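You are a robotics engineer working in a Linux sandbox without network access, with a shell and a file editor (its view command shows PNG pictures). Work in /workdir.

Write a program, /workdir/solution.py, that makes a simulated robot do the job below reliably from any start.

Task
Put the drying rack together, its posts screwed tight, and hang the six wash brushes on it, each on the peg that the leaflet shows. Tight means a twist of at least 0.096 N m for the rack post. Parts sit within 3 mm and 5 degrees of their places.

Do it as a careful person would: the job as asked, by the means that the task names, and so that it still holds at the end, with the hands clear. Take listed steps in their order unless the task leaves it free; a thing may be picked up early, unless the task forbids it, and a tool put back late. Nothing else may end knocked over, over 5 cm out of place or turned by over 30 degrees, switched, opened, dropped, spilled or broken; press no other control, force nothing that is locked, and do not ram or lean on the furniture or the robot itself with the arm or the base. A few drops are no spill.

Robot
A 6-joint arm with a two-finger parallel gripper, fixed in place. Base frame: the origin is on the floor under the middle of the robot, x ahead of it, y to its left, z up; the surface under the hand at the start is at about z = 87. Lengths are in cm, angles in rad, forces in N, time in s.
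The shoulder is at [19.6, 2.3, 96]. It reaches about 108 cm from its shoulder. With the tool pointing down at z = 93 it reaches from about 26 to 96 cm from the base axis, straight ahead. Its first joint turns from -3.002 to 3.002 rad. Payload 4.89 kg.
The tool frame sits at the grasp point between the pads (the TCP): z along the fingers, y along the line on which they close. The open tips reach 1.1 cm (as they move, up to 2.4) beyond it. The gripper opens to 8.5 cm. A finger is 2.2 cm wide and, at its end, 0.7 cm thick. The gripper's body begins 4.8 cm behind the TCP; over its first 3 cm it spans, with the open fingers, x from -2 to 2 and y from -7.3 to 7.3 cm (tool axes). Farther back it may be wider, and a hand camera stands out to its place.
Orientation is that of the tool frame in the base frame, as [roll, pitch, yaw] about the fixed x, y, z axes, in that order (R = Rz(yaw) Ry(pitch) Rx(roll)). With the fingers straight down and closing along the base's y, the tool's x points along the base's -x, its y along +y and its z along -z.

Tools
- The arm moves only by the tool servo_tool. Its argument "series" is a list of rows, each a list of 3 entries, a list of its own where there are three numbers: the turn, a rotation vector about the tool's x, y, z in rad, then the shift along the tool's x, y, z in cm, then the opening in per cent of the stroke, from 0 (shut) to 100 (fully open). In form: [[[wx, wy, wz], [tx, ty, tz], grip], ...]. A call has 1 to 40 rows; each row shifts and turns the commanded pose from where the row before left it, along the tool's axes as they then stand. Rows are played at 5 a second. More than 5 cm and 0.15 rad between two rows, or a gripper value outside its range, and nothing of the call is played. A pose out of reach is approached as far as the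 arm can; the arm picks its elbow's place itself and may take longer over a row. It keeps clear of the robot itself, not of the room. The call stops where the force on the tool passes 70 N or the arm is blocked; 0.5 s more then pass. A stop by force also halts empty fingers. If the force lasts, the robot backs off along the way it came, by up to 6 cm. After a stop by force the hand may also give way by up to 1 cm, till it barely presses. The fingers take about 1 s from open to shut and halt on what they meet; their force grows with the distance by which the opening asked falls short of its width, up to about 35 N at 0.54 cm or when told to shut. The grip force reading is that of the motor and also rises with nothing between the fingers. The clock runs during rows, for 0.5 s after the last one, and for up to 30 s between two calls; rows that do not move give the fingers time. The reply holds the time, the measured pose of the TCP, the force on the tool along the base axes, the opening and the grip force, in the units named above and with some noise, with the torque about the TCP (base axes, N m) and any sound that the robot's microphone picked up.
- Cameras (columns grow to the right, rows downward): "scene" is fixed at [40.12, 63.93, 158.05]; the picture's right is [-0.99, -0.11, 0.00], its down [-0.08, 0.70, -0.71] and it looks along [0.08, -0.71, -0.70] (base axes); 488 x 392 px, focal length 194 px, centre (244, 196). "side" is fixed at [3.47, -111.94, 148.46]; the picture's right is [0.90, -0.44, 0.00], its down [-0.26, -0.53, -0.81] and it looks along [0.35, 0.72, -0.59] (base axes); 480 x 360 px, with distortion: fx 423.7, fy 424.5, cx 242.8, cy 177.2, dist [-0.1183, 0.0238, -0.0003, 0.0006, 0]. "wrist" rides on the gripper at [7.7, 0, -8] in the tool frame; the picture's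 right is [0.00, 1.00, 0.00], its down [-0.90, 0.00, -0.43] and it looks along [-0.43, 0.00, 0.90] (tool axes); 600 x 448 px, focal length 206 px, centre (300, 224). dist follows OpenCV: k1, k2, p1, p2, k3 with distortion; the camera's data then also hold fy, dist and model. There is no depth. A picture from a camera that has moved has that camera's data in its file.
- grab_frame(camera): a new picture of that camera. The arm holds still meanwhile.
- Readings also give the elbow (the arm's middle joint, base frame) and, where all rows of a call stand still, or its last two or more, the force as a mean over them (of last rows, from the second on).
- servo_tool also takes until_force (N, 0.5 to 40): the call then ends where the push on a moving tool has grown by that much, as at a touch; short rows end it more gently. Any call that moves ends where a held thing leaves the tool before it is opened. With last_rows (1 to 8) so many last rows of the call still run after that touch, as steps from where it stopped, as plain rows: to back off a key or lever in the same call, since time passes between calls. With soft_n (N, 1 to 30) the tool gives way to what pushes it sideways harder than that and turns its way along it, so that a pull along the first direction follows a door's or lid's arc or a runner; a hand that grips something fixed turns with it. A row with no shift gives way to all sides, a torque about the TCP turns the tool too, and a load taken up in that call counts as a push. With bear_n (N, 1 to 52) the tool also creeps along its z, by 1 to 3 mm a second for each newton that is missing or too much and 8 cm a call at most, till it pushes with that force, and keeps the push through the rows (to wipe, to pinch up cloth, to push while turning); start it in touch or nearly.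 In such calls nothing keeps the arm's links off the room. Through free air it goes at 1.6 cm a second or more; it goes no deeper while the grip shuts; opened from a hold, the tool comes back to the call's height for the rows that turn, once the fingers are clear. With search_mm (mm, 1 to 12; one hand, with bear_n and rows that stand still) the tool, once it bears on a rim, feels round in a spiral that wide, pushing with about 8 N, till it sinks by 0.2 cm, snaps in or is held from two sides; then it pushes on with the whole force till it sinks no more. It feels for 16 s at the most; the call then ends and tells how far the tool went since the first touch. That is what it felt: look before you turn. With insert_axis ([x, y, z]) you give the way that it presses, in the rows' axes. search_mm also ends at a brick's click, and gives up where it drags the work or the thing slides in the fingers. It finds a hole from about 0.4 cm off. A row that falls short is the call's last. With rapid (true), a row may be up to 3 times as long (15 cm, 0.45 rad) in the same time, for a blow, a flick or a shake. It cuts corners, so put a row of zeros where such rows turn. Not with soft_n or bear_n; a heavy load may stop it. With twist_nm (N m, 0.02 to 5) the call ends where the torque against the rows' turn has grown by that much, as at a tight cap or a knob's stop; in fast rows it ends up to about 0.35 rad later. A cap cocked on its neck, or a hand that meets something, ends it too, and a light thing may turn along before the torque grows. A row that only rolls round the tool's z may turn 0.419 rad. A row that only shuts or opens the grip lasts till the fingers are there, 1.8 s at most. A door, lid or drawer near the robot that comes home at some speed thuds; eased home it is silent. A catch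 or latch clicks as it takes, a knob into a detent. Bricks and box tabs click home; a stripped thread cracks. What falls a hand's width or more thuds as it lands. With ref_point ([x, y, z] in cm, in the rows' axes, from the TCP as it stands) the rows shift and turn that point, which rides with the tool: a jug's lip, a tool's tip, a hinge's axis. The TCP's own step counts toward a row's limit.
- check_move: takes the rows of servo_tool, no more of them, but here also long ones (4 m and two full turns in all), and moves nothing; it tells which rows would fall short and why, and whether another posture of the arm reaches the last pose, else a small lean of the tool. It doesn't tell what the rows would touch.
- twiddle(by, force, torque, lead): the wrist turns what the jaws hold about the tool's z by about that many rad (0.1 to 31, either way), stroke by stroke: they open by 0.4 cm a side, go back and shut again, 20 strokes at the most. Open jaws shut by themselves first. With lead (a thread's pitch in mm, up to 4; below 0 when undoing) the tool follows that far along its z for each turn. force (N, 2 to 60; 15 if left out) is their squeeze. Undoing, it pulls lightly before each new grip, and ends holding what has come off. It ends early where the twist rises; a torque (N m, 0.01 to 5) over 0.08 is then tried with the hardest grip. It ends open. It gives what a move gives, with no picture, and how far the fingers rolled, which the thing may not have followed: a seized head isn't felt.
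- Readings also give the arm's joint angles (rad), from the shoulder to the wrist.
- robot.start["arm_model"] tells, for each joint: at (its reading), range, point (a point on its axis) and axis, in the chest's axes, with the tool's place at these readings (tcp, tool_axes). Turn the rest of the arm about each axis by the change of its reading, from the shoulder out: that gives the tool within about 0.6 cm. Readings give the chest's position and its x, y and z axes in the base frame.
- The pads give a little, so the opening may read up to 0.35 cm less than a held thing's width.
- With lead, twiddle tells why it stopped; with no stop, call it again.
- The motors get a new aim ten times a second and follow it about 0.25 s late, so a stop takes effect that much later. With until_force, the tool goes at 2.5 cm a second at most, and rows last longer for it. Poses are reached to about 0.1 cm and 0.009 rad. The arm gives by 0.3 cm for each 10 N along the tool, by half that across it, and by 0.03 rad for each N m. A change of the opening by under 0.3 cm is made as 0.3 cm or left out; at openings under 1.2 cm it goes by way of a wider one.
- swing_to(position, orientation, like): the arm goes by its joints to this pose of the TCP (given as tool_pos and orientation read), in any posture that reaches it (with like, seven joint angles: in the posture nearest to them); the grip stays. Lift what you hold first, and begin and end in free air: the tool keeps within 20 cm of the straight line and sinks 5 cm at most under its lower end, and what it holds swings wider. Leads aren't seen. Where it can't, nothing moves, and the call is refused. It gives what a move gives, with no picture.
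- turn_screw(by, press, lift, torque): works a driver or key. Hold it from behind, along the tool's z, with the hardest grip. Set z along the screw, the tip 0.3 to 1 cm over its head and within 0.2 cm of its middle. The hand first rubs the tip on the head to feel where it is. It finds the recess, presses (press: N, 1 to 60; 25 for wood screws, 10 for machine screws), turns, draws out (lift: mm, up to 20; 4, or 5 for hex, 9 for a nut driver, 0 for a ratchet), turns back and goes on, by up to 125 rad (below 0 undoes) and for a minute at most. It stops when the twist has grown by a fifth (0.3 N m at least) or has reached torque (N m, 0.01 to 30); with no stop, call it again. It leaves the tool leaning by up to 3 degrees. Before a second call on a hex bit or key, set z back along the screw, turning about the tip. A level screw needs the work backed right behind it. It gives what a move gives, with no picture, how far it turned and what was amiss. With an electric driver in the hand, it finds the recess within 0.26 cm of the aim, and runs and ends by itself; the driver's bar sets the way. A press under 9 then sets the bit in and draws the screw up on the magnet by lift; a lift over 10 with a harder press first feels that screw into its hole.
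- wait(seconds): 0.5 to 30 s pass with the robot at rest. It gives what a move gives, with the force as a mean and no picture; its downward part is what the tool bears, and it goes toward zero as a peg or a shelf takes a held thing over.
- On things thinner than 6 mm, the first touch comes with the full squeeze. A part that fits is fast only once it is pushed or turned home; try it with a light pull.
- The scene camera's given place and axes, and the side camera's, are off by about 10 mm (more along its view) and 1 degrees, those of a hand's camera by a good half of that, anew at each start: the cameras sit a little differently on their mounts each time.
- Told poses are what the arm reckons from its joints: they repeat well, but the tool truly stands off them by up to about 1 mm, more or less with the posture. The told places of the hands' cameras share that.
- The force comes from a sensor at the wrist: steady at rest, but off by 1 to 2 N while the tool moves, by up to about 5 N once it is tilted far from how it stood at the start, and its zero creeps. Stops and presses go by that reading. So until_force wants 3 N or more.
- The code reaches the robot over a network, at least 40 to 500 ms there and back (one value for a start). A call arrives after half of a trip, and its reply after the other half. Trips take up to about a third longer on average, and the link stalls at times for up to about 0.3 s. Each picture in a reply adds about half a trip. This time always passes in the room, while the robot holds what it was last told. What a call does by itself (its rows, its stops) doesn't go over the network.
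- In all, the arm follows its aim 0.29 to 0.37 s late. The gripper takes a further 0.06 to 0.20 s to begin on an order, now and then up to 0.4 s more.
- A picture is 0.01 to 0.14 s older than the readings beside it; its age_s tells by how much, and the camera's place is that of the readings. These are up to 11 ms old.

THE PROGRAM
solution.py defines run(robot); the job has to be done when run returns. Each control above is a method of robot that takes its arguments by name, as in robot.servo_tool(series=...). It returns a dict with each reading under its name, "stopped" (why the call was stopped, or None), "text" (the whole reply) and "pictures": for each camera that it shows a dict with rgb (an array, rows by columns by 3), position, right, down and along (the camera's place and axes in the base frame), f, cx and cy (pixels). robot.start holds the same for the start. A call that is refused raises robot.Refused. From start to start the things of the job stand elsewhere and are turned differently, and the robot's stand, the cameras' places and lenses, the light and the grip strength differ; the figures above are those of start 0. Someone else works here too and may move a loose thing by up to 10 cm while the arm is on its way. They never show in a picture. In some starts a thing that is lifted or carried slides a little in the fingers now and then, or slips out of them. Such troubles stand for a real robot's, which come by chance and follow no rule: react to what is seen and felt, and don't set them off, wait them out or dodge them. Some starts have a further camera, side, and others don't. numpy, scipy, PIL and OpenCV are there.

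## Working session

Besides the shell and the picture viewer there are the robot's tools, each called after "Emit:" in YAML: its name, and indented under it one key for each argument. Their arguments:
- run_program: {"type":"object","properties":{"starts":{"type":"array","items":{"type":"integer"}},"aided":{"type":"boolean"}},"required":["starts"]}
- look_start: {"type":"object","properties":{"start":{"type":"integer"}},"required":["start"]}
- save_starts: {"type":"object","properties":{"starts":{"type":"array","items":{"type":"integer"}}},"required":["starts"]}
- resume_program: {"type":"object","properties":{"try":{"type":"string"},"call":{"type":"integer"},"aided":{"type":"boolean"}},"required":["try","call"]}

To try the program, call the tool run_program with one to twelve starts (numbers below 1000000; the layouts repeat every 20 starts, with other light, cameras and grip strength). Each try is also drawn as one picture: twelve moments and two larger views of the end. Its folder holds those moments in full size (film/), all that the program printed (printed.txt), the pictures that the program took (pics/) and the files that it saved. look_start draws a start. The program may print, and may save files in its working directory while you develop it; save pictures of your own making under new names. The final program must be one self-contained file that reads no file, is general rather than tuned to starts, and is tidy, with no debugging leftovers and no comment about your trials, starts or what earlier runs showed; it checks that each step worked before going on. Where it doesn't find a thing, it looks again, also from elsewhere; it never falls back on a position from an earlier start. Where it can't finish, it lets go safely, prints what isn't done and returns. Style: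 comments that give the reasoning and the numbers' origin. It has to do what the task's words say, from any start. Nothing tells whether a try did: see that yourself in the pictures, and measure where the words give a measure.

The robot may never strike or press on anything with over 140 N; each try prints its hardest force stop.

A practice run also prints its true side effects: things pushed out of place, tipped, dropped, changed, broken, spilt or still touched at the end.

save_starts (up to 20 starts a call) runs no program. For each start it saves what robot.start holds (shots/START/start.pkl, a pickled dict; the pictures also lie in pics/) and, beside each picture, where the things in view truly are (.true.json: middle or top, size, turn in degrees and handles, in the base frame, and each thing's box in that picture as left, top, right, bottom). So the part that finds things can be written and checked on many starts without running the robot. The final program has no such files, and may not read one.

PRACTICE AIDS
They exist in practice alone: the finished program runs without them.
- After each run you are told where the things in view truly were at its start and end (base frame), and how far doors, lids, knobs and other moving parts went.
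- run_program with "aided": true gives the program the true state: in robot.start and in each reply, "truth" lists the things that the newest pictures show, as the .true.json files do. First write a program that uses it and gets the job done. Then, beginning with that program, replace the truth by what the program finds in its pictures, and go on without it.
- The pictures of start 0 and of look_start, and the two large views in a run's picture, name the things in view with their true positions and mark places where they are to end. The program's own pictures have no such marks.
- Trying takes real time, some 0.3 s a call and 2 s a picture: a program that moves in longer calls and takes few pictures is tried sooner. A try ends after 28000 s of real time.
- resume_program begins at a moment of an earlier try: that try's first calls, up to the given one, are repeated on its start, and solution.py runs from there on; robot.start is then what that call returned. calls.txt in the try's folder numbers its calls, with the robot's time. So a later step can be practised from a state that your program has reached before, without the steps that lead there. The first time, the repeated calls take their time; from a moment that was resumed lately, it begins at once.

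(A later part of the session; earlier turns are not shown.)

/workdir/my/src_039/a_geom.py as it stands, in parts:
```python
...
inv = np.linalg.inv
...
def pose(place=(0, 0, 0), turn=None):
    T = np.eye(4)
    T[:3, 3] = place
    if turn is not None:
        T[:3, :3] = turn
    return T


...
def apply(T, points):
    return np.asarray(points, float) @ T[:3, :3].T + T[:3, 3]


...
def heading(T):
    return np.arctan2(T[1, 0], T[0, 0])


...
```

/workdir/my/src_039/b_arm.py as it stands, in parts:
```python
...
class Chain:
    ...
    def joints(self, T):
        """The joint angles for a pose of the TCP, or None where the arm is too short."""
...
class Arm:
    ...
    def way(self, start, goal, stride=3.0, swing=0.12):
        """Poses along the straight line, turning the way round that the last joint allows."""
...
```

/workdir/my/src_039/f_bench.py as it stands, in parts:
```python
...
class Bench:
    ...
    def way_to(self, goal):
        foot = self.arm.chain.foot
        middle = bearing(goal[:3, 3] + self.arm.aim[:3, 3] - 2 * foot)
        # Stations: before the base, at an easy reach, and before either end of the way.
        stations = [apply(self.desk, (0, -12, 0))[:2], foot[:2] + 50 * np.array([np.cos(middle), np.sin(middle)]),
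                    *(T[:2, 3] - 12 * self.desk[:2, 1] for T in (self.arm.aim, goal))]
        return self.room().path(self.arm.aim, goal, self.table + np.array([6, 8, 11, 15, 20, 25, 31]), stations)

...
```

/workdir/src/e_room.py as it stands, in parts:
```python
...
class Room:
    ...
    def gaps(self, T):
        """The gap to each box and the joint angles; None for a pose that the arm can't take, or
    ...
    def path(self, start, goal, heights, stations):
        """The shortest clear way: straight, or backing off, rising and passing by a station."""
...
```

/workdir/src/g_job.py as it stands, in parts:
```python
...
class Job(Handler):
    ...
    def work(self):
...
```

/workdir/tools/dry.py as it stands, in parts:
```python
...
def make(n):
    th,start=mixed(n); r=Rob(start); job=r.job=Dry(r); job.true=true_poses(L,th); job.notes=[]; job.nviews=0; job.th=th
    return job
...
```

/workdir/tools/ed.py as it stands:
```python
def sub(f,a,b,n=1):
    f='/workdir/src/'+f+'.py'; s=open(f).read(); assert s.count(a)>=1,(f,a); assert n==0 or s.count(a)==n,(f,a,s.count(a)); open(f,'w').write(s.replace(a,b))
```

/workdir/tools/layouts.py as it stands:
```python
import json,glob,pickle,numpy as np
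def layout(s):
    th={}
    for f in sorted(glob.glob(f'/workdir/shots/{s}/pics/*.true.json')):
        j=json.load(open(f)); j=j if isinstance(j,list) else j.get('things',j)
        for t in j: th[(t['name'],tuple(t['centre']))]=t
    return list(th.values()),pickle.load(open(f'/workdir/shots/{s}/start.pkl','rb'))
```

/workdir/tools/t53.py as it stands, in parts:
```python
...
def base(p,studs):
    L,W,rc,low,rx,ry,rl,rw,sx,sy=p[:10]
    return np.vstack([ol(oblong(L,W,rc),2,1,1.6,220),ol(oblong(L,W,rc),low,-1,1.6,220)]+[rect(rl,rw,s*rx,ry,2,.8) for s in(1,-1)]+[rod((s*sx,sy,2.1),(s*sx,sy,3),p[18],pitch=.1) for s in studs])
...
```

```bash
cd /workdir && cat tools/dry.py tools/drysum.sh tools/t68.py; cat src/d_parts.py
```

```text
import os; os.environ['OMP_NUM_THREADS']=os.environ['OPENBLAS_NUM_THREADS']='1'
from dev import *
import time,io,contextlib
from layouts import layout
from data import true_poses
L=load('a_geom','b_arm','c_vision','c_search','d_parts','e_room','f_bench','g_job'); globals().update(L)
class Refused(Exception): pass
class Rob:
    Refused=Refused
    def __init__(s,start):
        s.start=start; s.T=pose(start['tool_pos'],Rotation.from_euler('xyz',start['orientation']).as_matrix()); s.w=8.5; s.minw=0; s.rows=0; s.calls=0; s.poses=[]; s.chain=Chain(start); s.bad=[]
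    def rep(s,**k):
        s.calls+=1
        k['joint angles']=s.chain.joints(s.T); return dict(tool_pos=s.T[:3,3].tolist(),orientation=Rotation.from_matrix(s.T[:3,:3]).as_euler('xyz').tolist(),contact_force=[0,0,0],grip_width=s.w,**k)
    def servo_tool(s,series,**k):
        for w,t,g in series:
            assert norm(w)<=.15 and norm(t)<=5,(w,t)
            s.T=s.T@nudge(np.r_[t,w]); s.w=max(g*.085,s.minw); s.rows+=1; s.poses.append((s.T,s.w,s.job.step))
            q=s.chain.joints(s.T)
            if q is None or q[2]<.2 or s.chain.spare(q)<.01: s.bad.append(s.job.step)
        return s.rep()
    def twiddle(s,**k): return s.rep(stopped='torque asked')
class V:
    wood=np.zeros(3)
    def __init__(s,hand,lens): s.camera=hand@lens.mount; s.hand=hand
class Dry(Job):
    step=''
    def snap(s):
        if s.lens is None: s.lens=Lens(inv(s.arm.T)@told_camera(s.robot.start['pictures']['wrist']))
        if s.held: s.held.T=s.arm.T@inv(s.hold)
        s.nviews+=1
        return V(s.arm.T.copy(),s.lens)
    def measure(s,thing,T,views,doubt,pivot=None): return Fit(T,.8 if views else 0,300)
    def spot(s,thing,views,*a):
        Ts=[T for T in s.true.get(thing.part.name.split()[0],[]) if s.plausible(thing,T)]
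        return [Fit(T,.8,300) for T in Ts]
    def find_desk(s):
        T=s.true['base'][0]; s.snap(); f=s.arm.chain.foot; sw=PAST_MAST-s.arm.reply['joint angles'][0]
        if sw>0: s.arm.go(pose(f)@spin(Z,sw)@pose(-f)@s.arm.T)
        assert s.sweep(bearing(T[:3,3]-s.arm.chain.foot))
        s.set_desk(T if T[:3,1]@(T[:3,3]-s.true['rail'][0][:3,3])>0 else T@spin(Z,np.pi)); s.settle(s.base,T); n=s.nviews
        s.calibrate_camera(); s.notes.append('cal%d'%(s.nviews-n))
    def sight_base(s,*a): return Fit(s.base.T,.8,300)
    def sight_again(s,views,d): return [(v,Fit(s.base.T,.8,300)) for v in views]
    def touch_base(s):
        old=s.arm.feel; s.arm.feel=lambda goal,*a,**k: old(raised(goal,.8),*a,**k) or True
        try: return Job.touch_base(s)
        finally: del s.arm.feel
    def take(s,thing,berths,grips=None):
        Job.take(s,thing,berths,grips); k=99 if s.grip.rough else (grips or thing.part.grips).index(s.grip)
        if k: s.notes.append('%s:g%d'%(thing.part.name[:4],k))
    def lower(s,seat,enough):
        s.arm.go(raised(s.arm.aim,-s.offset(s.base,seat)[2]+(.45 if s.held in s.posts else 0)))
    def let_go(s):
        th=s.held; Job.let_go(s)
        if th.T[2,3]<s.table+.5 and th in s.brushes: th.T[2,3]=s.table+BRUSH_HALF
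    def leave_base(s):
        T=s.base.T; Job.leave_base(s); s.notes.append('base->%s %.2f'%((inv(s.desk)@s.base.T)[:2,3].round(1),heading(inv(s.desk)@s.base.T)))
    def look(s,target,*a,**k):
        v=Job.look(s,target,*a,**k)
        if not v and s.step!='find the desk': s.notes.append('NOVIEW '+s.step)
        return v
    def attempt(s,name,*a):
        s.step=name; return Job.attempt(s,name,*a)
L['calibrate']=lambda lens,T,sightings,h=0:(T,len(sightings))
old_fingers=Arm.fingers
def fingers(s,width):
    f=sys._getframe(1); g=f.f_locals.get('grip')
    s.robot.minw=g.width if f.f_code.co_name=='shut_hand' and width==g.shut else 0
    return old_fingers(s,width)
Arm.fingers=fingers
def desk_of(th):
    tp=true_poses(L,th); T=tp['base'][0]
    return T if T[:3,1]@(T[:3,3]-tp['rail'][0][:3,3])>0 else T@spin(Z,np.pi)
def mixed(n):
    if n<1000: return layout(n)
    rng=np.random.default_rng(n); i,j=rng.integers(20,size=2); j=(9,12,17,17)[n%4] if 2000<=n<3000 else j; th,_=layout(i); tj,start=layout(j)
    M=desk_of(tj)@level(*rng.uniform(-2,2,2),0,rng.uniform(-.08,.08))@inv(desk_of(th)); out=[]
    for t in th:
        t=dict(t); t['centre']=apply(M,t['centre']).tolist(); t['yaw']=t.get('yaw',0)+np.degrees(heading(M)); out.append(t)
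    start['ij']=(int(i),int(j))
    return out,start
def make(n):
    th,start=mixed(n); r=Rob(start); job=r.job=Dry(r); job.true=true_poses(L,th); job.notes=[]; job.nviews=0; job.th=th
    return job
def one(n):
    job=make(n); r=job.robot; t=time.process_time(); out=io.StringIO()
    with contextlib.redirect_stdout(out): job.work()
    others=[]
    for x in job.th:
        c,sz=np.array(x['centre']),np.array(x.get('size',[0,0,0]))
        if x['name']=='lid': others.append((x['name'],block((c[0]-4.4,c[1]-4.4,87),(c[0]+4.4,c[1]+4.4,105))))
        if x['name']=='dropper': others.append(('dropper',block(-sz/2,sz/2,level(*c,np.radians(x.get('yaw',0))))))
    worst=[]
    for name,b in others:
        g=[]
        for T,w,step in r.poses:
            room=Room(job.arm,[b],width=w); q=r.chain.joints(T)
            if q is not None: g.append((room.distances(np.vstack([np.c_[apply(T,room.hand[:,:3]),room.hand[:,3]],r.chain.spheres(T,q)]))[0],step))
        if min(g)[0]<2: worst.append('%s %.1f %s'%(name,*min(g)))
    lines=out.getvalue().strip().split('\n'); from collections import Counter
    return str(r.start.get('ij',''))+'%d rows %d cpu %.0f short %.1f %s bad %s near %s\n   %s'%(n,r.rows,time.process_time()-t,job.shortfall(job.base.T),' '.join(job.notes),set(r.bad) or '',worst or '','; '.join('%s x%d'%(a,b) for a,b in Counter(l for l in lines if 'is built' not in l).items()))
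if __name__=='__main__':
    from multiprocessing import Pool
    ns=[int(a) for a in sys.argv[1:]] or range(20)
    with Pool(2) as p:
        for o in p.imap(one,ns): print(o.rstrip()[:900],flush=True)
#!/bin/bash
# only the dry runs with something to report
timeout ${T:-570} python3 /workdir/tools/dry.py "$@" > /workdir/my/dry_b.txt 2>&1
echo "done: $(grep -c rows /workdir/my/dry_b.txt)"
grep -B1 "^   \|Error" /workdir/my/dry_b.txt | grep -v '^--' | sed 's/ bad  near *$//; s/cal8 //; s/ [a-z ]*:g[0-9] / /g; s/ [a-z ]*:g21//g' | cut -c1-260
grep "near \[\|bad {" /workdir/my/dry_b.txt | sed 's/ rows.* bad/ bad/' | cut -c1-150
from dry import *
n=int(sys.argv[1]); job=make(n); np.set_printoptions(precision=2,suppress=True,linewidth=200)
job.attempt("find the desk", job.find_desk); job.attempt("survey", job.survey)
for t in job.things: print(t.part.name,apply(inv(job.desk),t.middle),round(heading(inv(job.desk)@t.T),2))
print('foot',apply(inv(job.desk),job.arm.chain.foot))
d=job.dishes[0]
fg=job.free_grips(d,d.T,d.part.grips); print([d.part.grips.index(g) for g in fg])
try: job.put_dish(0)
except Trouble as e: print(e)
print(job.notes, job.arm.T, job.room().gaps(job.arm.T))
seat=DISH_SEATS[0]; room=job.room(); print(job.arm.chain.low,job.arm.chain.high)
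for s in (seat,seat@spin(Z,np.pi)):
    goal=job.base.T@shift(0,-4.5,2)@s@job.hold; g,q=room.gaps(goal); print(q,None if g is None else g.min(), job.way_to(goal) is not None)
    if g is None: print(job.arm.chain.joints(goal)); continue
    for z in (0,15,31):
        a=pose(np.r_[job.arm.T[:2,3],max(87+z,job.arm.T[2,3])],job.arm.T[:3,:3]); b=pose(np.r_[goal[:2,3],max(87+z,goal[2,3])],goal[:3,:3])
        out=[room.gaps(T) for T in job.arm.way(a,b,stride=3,swing=.4)]
        print(z,[(float(round(g.min(),1)),int(g.argmin()),float(q[5].round(2))) if g is not None else None for g,q in out])


# ---------------------------------------------------------------------------------------------
# The parts. Sizes were measured in close pictures of them, in cm.
# ---------------------------------------------------------------------------------------------
WHITE = np.array([0.3, -0.15, 0.16])  # its tone, less that of the table


class Part:
    """What a kind of thing looks like, the boxes that it fills, and how it may be held.

    `paint` are points on its plain faces and `tint` is their tone less the table's. `rests` are
    the ways in which it lies on the table, the best first. `even` says that half a turn about z leaves it the
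    same. `grain` is the step, in cm, of a search for it.
    """

    def __init__(self, name, edges, boxes, paint, tint, grips=(), rests=(np.eye(4),), even=False, grain=0.25):
        self.name, self.edges, self.boxes = name, Edges(edges), boxes
        self.paint, self.tint = np.array(paint, float), np.array(tint)
        self.grips, self.rests, self.even, self.grain = grips, rests, even, grain
        self.middle = (np.min(boxes, axis=(0, 1)) + np.max(boxes, axis=(0, 1))) / 2
        self.size = np.ptp(boxes, axis=(0, 1))

    def likeness(self, tones):
        """Shade changes brightness by a half, and glare takes a tone a good part of the way to white."""
        spread = np.r_[0.5, np.full(2, 0.07 + 0.25 * norm(self.tint[1:]))]
        tints = (self.tint, self.tint + 0.3 * (WHITE - self.tint))
        return np.exp(-0.5 * np.minimum(*((((tones - tint) / spread) ** 2).sum(-1) for tint in tints)))

    def astray(self, A, B):
        """How far the part at pose A is from filling its place at pose B."""
        return norm(apply(A, self.paint)[:, None] - apply(B, self.paint), axis=2).min(1).max()

    def blocks(self, T):
        return [block(low, high, T) for low, high in self.boxes]


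class Grip:
    """The tool's pose T in a part's axes, with the widths that go with it.

    In `frame` the fingers close along y, lean about y and reach down to the point `low`. They
    come open by `opening` from `clear` cm away, and then are told the width `shut`. A `rough`
    grip may roll the part as it shuts, so it only serves to lay that part down properly.
    """

    def __init__(self, low, width, opening, lean=0.0, flip=0.0, shut=0.0, clear=5.0, frame=np.eye(4), rough=False):
        tips = shift(*low) @ shift(z=1.1 * abs(np.sin(lean)))
        self.place = apply(frame, low)
        self.T = frame @ tips @ spin(Y, lean) @ spin(Z, flip) @ DOWN @ shift(z=-tip_reach(width))
        self.width, self.opening, self.shut, self.clear, self.rough = width, opening, shut, clear, rough


FLIPS = (0.0, np.pi)  # the camera to one side or the other
LEANS = (0.0, 0.35, -0.35)  # leaning gains 7 cm of reach
ROUND = np.radians([0, 30, -30, 60, -60, 90, -90, 120, -120, 150, -150, 180])

# Base: origin under its middle, x to the right as seen from the front, y toward the studs. It
# is wider than the gripper opens, so it is held by the wall between its recesses, as near to its
# middle as the fingers fit; once the dishes are in, their end walls are pinched with it.
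BASE_TOP, STUD_TOP, RECESS_FLOOR = 2.0, 3.2, 1.3
STUDS = ((-7.6, 2.4), (7.6, 2.4))
RECESSES = ((-5.8, -1.7), (5.8, -1.7))
BASE = Part(
    "base",
    np.vstack([prism(oblong(24.4, 9.8, 0.62), 0.4, BASE_TOP, pitch=0.3)]  # it stands on feet
              + [outline(oblong(11.16, 4.14, 0, x, y)[::-1], BASE_TOP, side=0.8, pitch=0.3) for x, y in RECESSES]
              + [rod((x, y, BASE_TOP + 0.1), (x, y, STUD_TOP - 0.2), 0.22, pitch=0.1) for x, y in STUDS]),
    [((-12.2, -4.9, 0), (12.2, 4.9, BASE_TOP))] + [((x - 0.25, y - 0.25, BASE_TOP), (x + 0.25, y + 0.25, STUD_TOP)) for x, y in STUDS],
    box(np.linspace(-11, 11, 23), (1.0, 1.6, 3.2, 4.2, -4.3), (BASE_TOP,)), (-0.6, -0.17, 0.21),
    [Grip((-0.97, 0, RECESS_FLOOR + 0.12), 0.44, 2.5, flip=flip, clear=4.0, frame=spin(Z, np.pi / 2)) for flip in FLIPS],
    grain=0.4)
FILLED_BASE_GRIPS = [Grip((-1.7, 0, RECESS_FLOOR + 0.5), 0.9, 2.8, lean, flip, clear=4.0, frame=spin(Z, np.pi / 2))
                     for lean in (0, 0.2, -0.2) for flip in FLIPS]

# Dish: origin under its middle, x along it. It is held across its width, or, where the fingers
# don't fit round it, by one of its walls. The tips stay above the recess, which is 0.7 cm deep.
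DISH_TOP = 1.7
DISH = Part(
    "dish",
    np.vstack([outline(oblong(11.0, 4.0, 0.5), DISH_TOP, side=1.4), outline(oblong(10.9, 3.9, 0.5), 0.05, -1, side=1.4),
               outline(oblong(10.5, 3.5, 0.28)[::-1], DISH_TOP, side=1.4)]),
    [((-5.5, -2, 0), (5.5, 2, DISH_TOP))],
    box(np.linspace(-4.5, 4.5, 13), (-1, 0, 1), (1.0,)), (0.3, -0.16, 0.18),
    [Grip((x, 0, 0.9), 4.0, 5.4, lean, flip, shut=3.6) for x in (0, 2.5, -2.5) for lean in LEANS for flip in FLIPS]
    + [Grip((0, y, 0.9), 0.25, 1.6, lean, flip, frame=spin(Z, k * np.pi / 2))
       for k, y in ((0, 1.87), (2, 1.87), (1, 5.37), (3, 5.37)) for lean in (0, 0.2, -0.2) for flip in FLIPS],
    [np.eye(4), shift(z=2.0) @ spin(X, np.pi / 2)], even=True, grain=0.2)

# Post: origin in the middle of its foot, z up to the brass pin. Standing, it is taken from above,
# as deep as its pin allows; lying, it is taken from the side, with the camera toward its foot.
POST_SHOULDER, POST_TOP = 16.8, 18.8
POST = Part(
    "post",
    np.vstack([rod((0, 0, 1.5), (0, 0, POST_SHOULDER - 0.2), 0.99),
               outline(circle(0, 0, 0.95), POST_SHOULDER, side=3, pitch=0.15),
               outline(circle(0, 0, 1.0), 1.3, 0, side=3, pitch=0.07),  # where the wood meets the brass foot
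               outline(circle(0, 0, 0.92), 0, -1, side=3, pitch=0.15),
               rod((0, 0, POST_SHOULDER + 0.2), (0, 0, POST_TOP - 0.4), 0.38, pitch=0.1),
               outline(circle(0, 0, 0.26), POST_TOP, side=1, pitch=0.1)]),
    [((-0.95, -0.95, 0), (0.95, 0.95, POST_SHOULDER)), ((-0.38, -0.38, POST_SHOULDER), (0.38, 0.38, POST_TOP))],
    box((0,), (0,), np.linspace(1, 16, 31)), (-0.2, 0.07, -0.15),
    [Grip((0, 0, POST_SHOULDER - 4.2), 2.0, 3.6, flip=flip, clear=7.2) for flip in ROUND]
    + [Grip((x, 0, -0.8), 2.0, 3.0, lean, flip, frame=spin(Y, -np.pi / 2))
       for flip in FLIPS[::-1] for x in (12, 9, 15, 6, 3) for lean in (0.35, 0.6, 0.1, -0.5)],
    [shift(z=1.0) @ spin(Y, np.pi / 2)])

# Holder: a slab with two pins, on which the posts stand at first.
HOLDER_TOP = 1.2
HOLDER = Part(
    "holder", prism(oblong(12.0, 5.6), 0, HOLDER_TOP),
    [((-6, -2.8, 0), (6, 2.8, HOLDER_TOP)), ((-3.5, -0.3, 0), (3.5, 0.3, 2.3))],
    box(np.linspace(-5.3, 5.3, 11), (-2, 2), (HOLDER_TOP,)), (-0.85, 0.155, -0.1), even=True, grain=0.3)

# Rail: origin under the middle of the bar, x along it, the pegs pointing to -y. A finger fits
# between two pegs.
RAIL_TOP, RAIL_HALF, PEG_HEIGHT, PEG_LENGTH = 1.6, 1.2, 0.8, 3.1
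PEGS = [(k - 2.5) * 3.8 for k in range(6)]
PEG = np.vstack([rod((0, 0, 0.3), (0, 0, 2.5), 0.19), rod((0, 0, 2.75), (0, 0, 3.07), 0.29, 0.12, pitch=0.1),
                 outline(circle(0, 0, 0.29), 2.73, side=0.5, pitch=0.12)])
RAIL = Part(
    "rail",
    np.vstack([prism(oblong(23.0, 2 * RAIL_HALF), 0.02, RAIL_TOP)]
              + [outline(circle(x, 0, 0.46), RAIL_TOP, pitch=0.1) for x, _ in STUDS]
              + [moved(shift(x, -RAIL_HALF, PEG_HEIGHT) @ spin(X, np.pi / 2), PEG) for x in PEGS]),
    [((-11.5, -RAIL_HALF, 0), (11.5, RAIL_HALF, RAIL_TOP))]
    + [((x - 0.2, -RAIL_HALF - PEG_LENGTH, 0.6), (x + 0.2, -RAIL_HALF, 1.0)) for x in PEGS],
    box(np.linspace(-6, 6, 13), (-0.6, 0, 0.6), (RAIL_TOP,)), (0.14, 0.01, -0.06),
    [Grip((x, 0, 0.28), 2.4, 4.0, lean, flip) for x in (0, 3.8, -3.8) for lean in (0, 0.25, -0.25) for flip in FLIPS],
    [np.eye(4), shift(z=RAIL_HALF) @ spin(X, -np.pi / 2)])

# Brush: origin in the middle of its eye, x from the bristles to the eye, z through the flat side.
# At first the brushes lie across the two bars of a rest.
BRUSH_HALF, EYE_RADIUS, ON_REST = 0.33, 0.51, 1.55
REST_BARS = [((x - 0.5, -2.2, -ON_REST), (x + 0.5, 2.2, -0.35)) for x in (-1.15, -9.65)]


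def brush(colour, width, length, tint):
    end, half = 0.94 - length, width / 2
    root, ferrule = end + 2.78, end + 4.62
    flank = np.array([(ferrule, half - 0.03), (ferrule + 0.55, half - 0.03), (ferrule + 2.05, 0.63),
                      (-4.5, 0.685), (-2.05, 0.59), (-0.52, 0.72)])
    handle = np.vstack([flank * (1, -1), arc(0, 0, 0.87, -2.2, 2.2)[1:-1], flank[::-1]])
    bristles = [(root, half - 0.04), (end, half - 0.06), (end, 0.06 - half), (root, 0.04 - half)]
    edges = [prism(handle, -BRUSH_HALF, BRUSH_HALF, closed=False, pitch=0.15),
             prism(circle(0, 0, EYE_RADIUS)[::-1], -BRUSH_HALF, BRUSH_HALF, pitch=0.08),
             outline(bristles, 0.1, closed=False)]
    for turn in (np.eye(4), spin(X, np.pi)):  # the ferrule's ends on each face and flank, and the handle's end
        edges += [moved(turn, outline([(x, -half), (x, half)], 0.31, closed=False)) for x in (root, ferrule)]
        edges += [moved(turn @ spin(X, np.pi / 2), outline([(x, -0.27), (x, 0.27)], y, closed=False, pitch=0.1))
                  for x, y in ((root, half), (ferrule, half), (0.87, 0))]
    boxes = [((ferrule + 1.3, -0.7, -BRUSH_HALF), (0.9, 0.7, BRUSH_HALF)),
             ((end, -half, -BRUSH_HALF), (ferrule + 1.3, half, BRUSH_HALF))]
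    # The handle's belly is gripped with a lean: hanging it, the hand then points a little down,
    # which keeps the wrist off its straight, singular posture. On the table the tips go less deep.
    grips = [Grip((x, 0, low), 1.37, 2.7, lean) for x in (-4.5, -3.0) for low in (-0.88, -0.2) for lean in (0.35, 0.5, 0.2, 0.65)]
    grips += [Grip((x, 0, -0.2), 1.37, 2.7, lean, flip) for x in (-4.5, -2.2) for lean in (0, -0.35, 0.35) for flip in FLIPS]
    return Part(colour + " brush", np.vstack(edges), boxes, box(np.linspace(ferrule + 0.5, -1, 20), (-0.25, 0.25), (0,)),
                tint, grips, [shift(z=BRUSH_HALF), shift(z=1.0) @ spin(X, np.pi / 2)])


# In the order in which the leaflet shows them on the pegs, from left to right: widest first.
BRUSHES = [brush("red", 3.4, 15.1, (-0.75, 1.05, 0.02)), brush("yellow", 3.0, 14.7, (-0.42, 0.04, -1.4)),
           brush("green", 2.6, 14.3, (-0.6, -0.78, -0.26)), brush("blue", 2.2, 13.9, (-0.58, -0.67, 0.78)),
           brush("white", 1.8, 13.5, (0.3, -0.14, 0.14)), brush("black", 1.4, 13.1, (-1.15, -0.11, 0.16))]

# Seats in the base's axes.
DISH_SEATS = [shift(x, y, RECESS_FLOOR) for x, y in RECESSES]
POST_SEATS = [shift(x, y, BASE_TOP) for x, y in STUDS]
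RAIL_SEAT = shift(0, STUDS[0][1], BASE_TOP + POST_SHOULDER)
# Seats in the rail's axes: eye up, flat side to the front, and half way along the peg, as in the
# leaflet. The brushes' weight tips the rail, which swings them back a little: hence the 0.12 cm.
BRUSH_SEATS = [pose((x, -RAIL_HALF - PEG_LENGTH / 2 - 0.12, PEG_HEIGHT), np.c_[Z, -X, -Y]) for x in PEGS]
EYE_PLAY = 0.3  # cm by which a brush's eye hangs below the middle of its peg
```

```bash
cd /workdir/tools && cat > t71.py <<'EOF'
from dry import *
n=int(sys.argv[1]); job=make(n); np.set_printoptions(precision=2,suppress=True,linewidth=220)
class Stop(Exception): pass
old=job.travel
def travel(goal,**k):
    if job.way_to(goal) is None:
        print('step',job.step); raise_=True
        room=job.room()
        print('from',job.arm.aim[:3,3],room.gaps(job.arm.aim)[1],room.gaps(job.arm.aim)[0].min())
        print('to',goal[:3,3],room.gaps(goal)[1],room.gaps(goal)[0].min(),room.gaps(goal)[0].argmin(),len(room.half))
        print('limits',job.arm.chain.low,job.arm.chain.high)
        print('desk',job.desk[:3,3],heading(job.desk),'base',apply(inv(job.desk),job.base.T[:3,3]),'foot',apply(inv(job.desk),job.arm.chain.foot))
        print('in desk',apply(inv(job.desk),job.arm.aim[:3,3]),apply(inv(job.desk),goal[:3,3]))
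        for z in (0,15,25):
            a=pose(np.r_[job.arm.T[:2,3],max(87+z,job.arm.T[2,3])],job.arm.T[:3,:3]); b=pose(np.r_[goal[:2,3],max(87+z,goal[2,3])],goal[:3,:3])
            for T in job.arm.way(a,b,stride=3,swing=.2):
                g,q=room.gaps(T); print(z,T[:3,3],job.arm.chain.joints(T),None if g is None else (round(g.min(),1),g.argmin()))
        raise Stop
    old(goal,**k)
job.travel=travel
try: job.work()
except Stop: pass
EOF
python3 t71.py 2003
```

```text
step black brush
from [ 16.53 -65.29  92.2 ] [-1.61  0.48  1.55  2.03  1.57 -0.75] 1.3743725841270404
to [ 14.83 -70.6  104.4 ] [-1.96  0.75  1.8   4.12  2.67 -0.  ] 1.2590866385760862 42 44
limits [-2.97 -1.66  0.03 -1.15 -2.97 -3.05] [2.97 1.95 2.86 4.76 2.97 3.05]
desk [ 26.12 -69.19  87.  ] -2.4335278224590766 base [-0.  0.  0.] foot [-29.69 -65.63   9.01]
in desk [ 4.75 -9.2   5.2 ] [ 9.5  -6.27 17.4 ]
0 [ 16.38 -65.77  93.31] [-1.65  0.42  1.67  2.22  1.67 -0.69] (np.float64(2.1), np.int64(0))
0 [ 16.22 -66.25  94.42] [-1.69  0.37  1.78  2.43  1.77 -0.63] (np.float64(1.6), np.int64(0))
0 [ 16.07 -66.74  95.53] [-1.73  0.34  1.87  2.64  1.88 -0.57] (np.float64(1.4), np.int64(0))
0 [ 15.91 -67.22  96.64] [-1.77  0.34  1.95  2.85  1.99 -0.51] (np.float64(1.4), np.int64(0))
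0 [ 15.76 -67.7   97.75] [-1.81  0.37  2.01  3.08  2.09 -0.44] (np.float64(1.6), np.int64(0))
0 [ 15.6  -68.19  98.85] [-1.84  0.41  2.05  3.3   2.2  -0.38] (np.float64(1.2), np.int64(42))
0 [ 15.45 -68.67  99.96] [-1.87  0.48  2.05  3.51  2.3  -0.3 ] (np.float64(0.5), np.int64(42))
0 [ 15.29 -69.15 101.07] [-1.9   0.55  2.02  3.7   2.4  -0.23] (np.float64(-0.1), np.int64(42))
0 [ 15.14 -69.64 102.18] [-1.92  0.63  1.97  3.87  2.5  -0.15] (np.float64(-0.5), np.int64(42))
0 [ 14.98 -70.12 103.29] [-1.94  0.7   1.89  4.01  2.58 -0.07] (np.float64(0.2), np.int64(42))
0 [ 14.83 -70.6  104.4 ] [-1.96  0.75  1.8   4.12  2.67 -0.  ] (np.float64(1.3), np.int64(42))
15 [ 16.38 -65.77 102.22] [-1.65  0.33  1.54  2.01  1.67 -0.69] (np.float64(4.6), np.int64(40))
15 [ 16.22 -66.25 102.44] [-1.69  0.28  1.67  2.23  1.77 -0.63] (np.float64(4.0), np.int64(40))
15 [ 16.07 -66.74 102.65] [-1.73  0.25  1.78  2.46  1.88 -0.57] (np.float64(3.6), np.int64(40))
15 [ 15.91 -67.22 102.87] [-1.77  0.25  1.88  2.69  1.99 -0.51] (np.float64(2.8), np.int64(42))
15 [ 15.76 -67.7  103.09] [-1.81  0.27  1.96  2.93  2.09 -0.44] (np.float64(1.9), np.int64(42))
15 [ 15.6  -68.19 103.31] [-1.84  0.33  2.01  3.18  2.2  -0.38] (np.float64(1.3), np.int64(42))
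15 [ 15.45 -68.67 103.53] [-1.87  0.4   2.03  3.42  2.3  -0.3 ] (np.float64(0.4), np.int64(42))
15 [ 15.29 -69.15 103.75] [-1.9   0.5   2.02  3.64  2.4  -0.23] (np.float64(-0.2), np.int64(42))
15 [ 15.14 -69.64 103.96] [-1.92  0.59  1.97  3.83  2.5  -0.15] (np.float64(-0.7), np.int64(42))
15 [ 14.98 -70.12 104.18] [-1.94  0.68  1.89  3.99  2.58 -0.07] (np.float64(-0.2), np.int64(42))
15 [ 14.83 -70.6  104.4 ] [-1.96  0.75  1.8   4.12  2.67 -0.  ] (np.float64(1.3), np.int64(42))
25 [ 16.38 -65.77 112.  ] [-1.65  0.29  1.34  1.77  1.67 -0.69] (np.float64(4.8), np.int64(30))
25 [ 16.22 -66.25 112.  ] [-1.69  0.22  1.49  1.99  1.77 -0.63] (np.float64(4.7), np.int64(42))
25 [ 16.07 -66.74 112.  ] [-1.73  0.18  1.62  2.22  1.88 -0.57] (np.float64(3.6), np.int64(42))
25 [ 15.91 -67.22 112.  ] [-1.77  0.15  1.74  2.46  1.99 -0.51] (np.float64(3.0), np.int64(42))
25 [ 15.76 -67.7  112.  ] [-1.81  0.16  1.84  2.7   2.09 -0.44] (np.float64(2.1), np.int64(42))
25 [ 15.6  -68.19 112.  ] [-1.84  0.19  1.92  2.95  2.2  -0.38] (np.float64(1.4), np.int64(42))
25 [ 15.45 -68.67 112.  ] [-1.87  0.25  1.96  3.19  2.3  -0.3 ] (np.float64(0.5), np.int64(42))
25 [ 15.29 -69.15 112.  ] [-1.9   0.34  1.96  3.43  2.4  -0.23] (np.float64(0.1), np.int64(42))
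25 [ 15.14 -69.64 112.  ] [-1.92  0.43  1.93  3.64  2.5  -0.15] (np.float64(-0.6), np.int64(42))
25 [ 14.98 -70.12 112.  ] [-1.94  0.52  1.87  3.82  2.58 -0.07] (np.float64(-1.0), np.int64(42))
25 [ 14.83 -70.6  112.  ] [-1.96  0.61  1.79  3.97  2.67 -0.  ] (np.float64(-1.5), np.int64(42))lib:213: UserWarning: Gimbal lock detected. Setting third angle to zero since it is not possible to uniquely determine all angles.
```

```bash
cd /workdir/tools && cat > t72.py <<'EOF'
from dry import *
n=int(sys.argv[1]); job=make(n); np.set_printoptions(precision=2,suppress=True,linewidth=220)
class Stop(Exception): pass
old=job.travel
def travel(goal,**k):
    if job.way_to(goal) is None:
        room=job.room(); H=job.table+np.array([6,8,11,15,20,25,31])
        for y in (-4,-8,-12,-16,-22,-28):
            print(y,[ (x,int(room.path(job.arm.aim,goal,H,[apply(job.desk,(x,y,0))[:2]]) is not None)) for x in (-18,-12,-6,0,6,12,18,24)],flush=True)
        raise Stop
    old(goal,**k)
job.travel=travel
try: job.work()
except Stop: pass
EOF
python3 t72.py 2003 2>&1 | tail; python3 t72.py 2032 2>&1 | tail;  python3 t72.py 2046 2>&1 | tail
```

```text
lib:213: UserWarning: Gimbal lock detected. Setting third angle to zero since it is not possible to uniquely determine all angles.
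-4 [(-18, 1), (-12, 0), (-6, 0), (0, 0), (6, 0), (12, 0), (18, 0), (24, 0)]
-8 [(-18, 1), (-12, 1), (-6, 1), (0, 1), (6, 0), (12, 0), (18, 0), (24, 0)]
-12 [(-18, 1), (-12, 1), (-6, 0), (0, 0), (6, 0), (12, 0), (18, 0), (24, 0)]
-16 [(-18, 0), (-12, 0), (-6, 0), (0, 0), (6, 0), (12, 0), (18, 0), (24, 0)]
-22 [(-18, 0), (-12, 0), (-6, 0), (0, 0), (6, 0), (12, 0), (18, 0), (24, 0)]
-28 [(-18, 0), (-12, 0), (-6, 0), (0, 0), (6, 0), (12, 0), (18, 0), (24, 0)]
-4 [(-18, 0), (-12, 0), (-6, 0), (0, 0), (6, 0), (12, 0), (18, 0), (24, 0)]
-8 [(-18, 0), (-12, 0), (-6, 0), (0, 0), (6, 0), (12, 0), (18, 0), (24, 0)]
-12 [(-18, 0), (-12, 0), (-6, 0), (0, 0), (6, 0), (12, 0), (18, 0), (24, 0)]
-16 [(-18, 0), (-12, 0), (-6, 0), (0, 0), (6, 0), (12, 0), (18, 0), (24, 0)]
-22 [(-18, 0), (-12, 0), (-6, 0), (0, 0), (6, 0), (12, 0), (18, 0), (24, 0)]
-28 [(-18, 0), (-12, 0), (-6, 0), (0, 0), (6, 0), (12, 0), (18, 0), (24, 0)]
-4 [(-18, 0), (-12, 0), (-6, 0), (0, 0), (6, 0), (12, 0), (18, 0), (24, 0)]
-8 [(-18, 0), (-12, 0), (-6, 0), (0, 0), (6, 0), (12, 0), (18, 0), (24, 0)]
-12 [(-18, 0), (-12, 0), (-6, 0), (0, 0), (6, 0), (12, 0), (18, 0), (24, 0)]
-16 [(-18, 0), (-12, 0), (-6, 0), (0, 0), (6, 0), (12, 0), (18, 0), (24, 0)]
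-22 [(-18, 0), (-12, 0), (-6, 0), (0, 0), (6, 0), (12, 0), (18, 0), (24, 0)]
-28 [(-18, 0), (-12, 0), (-6, 0), (0, 0), (6, 0), (12, 0), (18, 0), (24, 0)]
```

```bash
cd /workdir/tools && python3 - <<'EOF'
from ed import sub
sub('f_bench', '''        # Stations: before the base, at an easy reach, and before either end of the way.
        stations = [apply(self.desk, (0, -12, 0))[:2], foot[:2] + 50 * np.array([np.cos(middle), np.sin(middle)]),
                    *(T[:2, 3] - 12 * self.desk[:2, 1] for T in (self.arm.aim, goal))]
''', '''        # Stations: before the base and its left end, at an easy reach, and before either end of the way.
        stations = [*apply(self.desk, [(0, -12, 0), (-12, -8, 0)])[:, :2],
                    foot[:2] + 50 * np.array([np.cos(middle), np.sin(middle)]),
                    *(T[:2, 3] - 12 * self.desk[:2, 1] for T in (self.arm.aim, goal))]
''')
EOF
cd /workdir && T=570 tools/drysum.sh 2003 2032 2046 $(seq 0 19)
```

```text
done: 23
(7, 9)2032 rows 1356 cpu 12 short -8.2 yell:g4 bad  near ['lid 1.0 black brush']
   yellow brush: no clear way leads to [ 34. -55. 103.] x3
(5, 17)2046 rows 1537 cpu 17 short -8.2 base->[ 0.  -0.5] -0.00 gree:g4 blac:g1
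   green brush: no clear way leads to [ 26. -60. 103.] x3
7 rows 1437 cpu 16 short -0.6 base->[-3.  -4.5] -0.00 gree:g2 gree:g4
   green brush: the green brush has to be taken another way x1
(7, 9)2032 bad  near ['lid 1.0 black brush']
12 bad  near ['lid 1.7 red brush']
17 bad  near ['lid 0.9 black brush']
```

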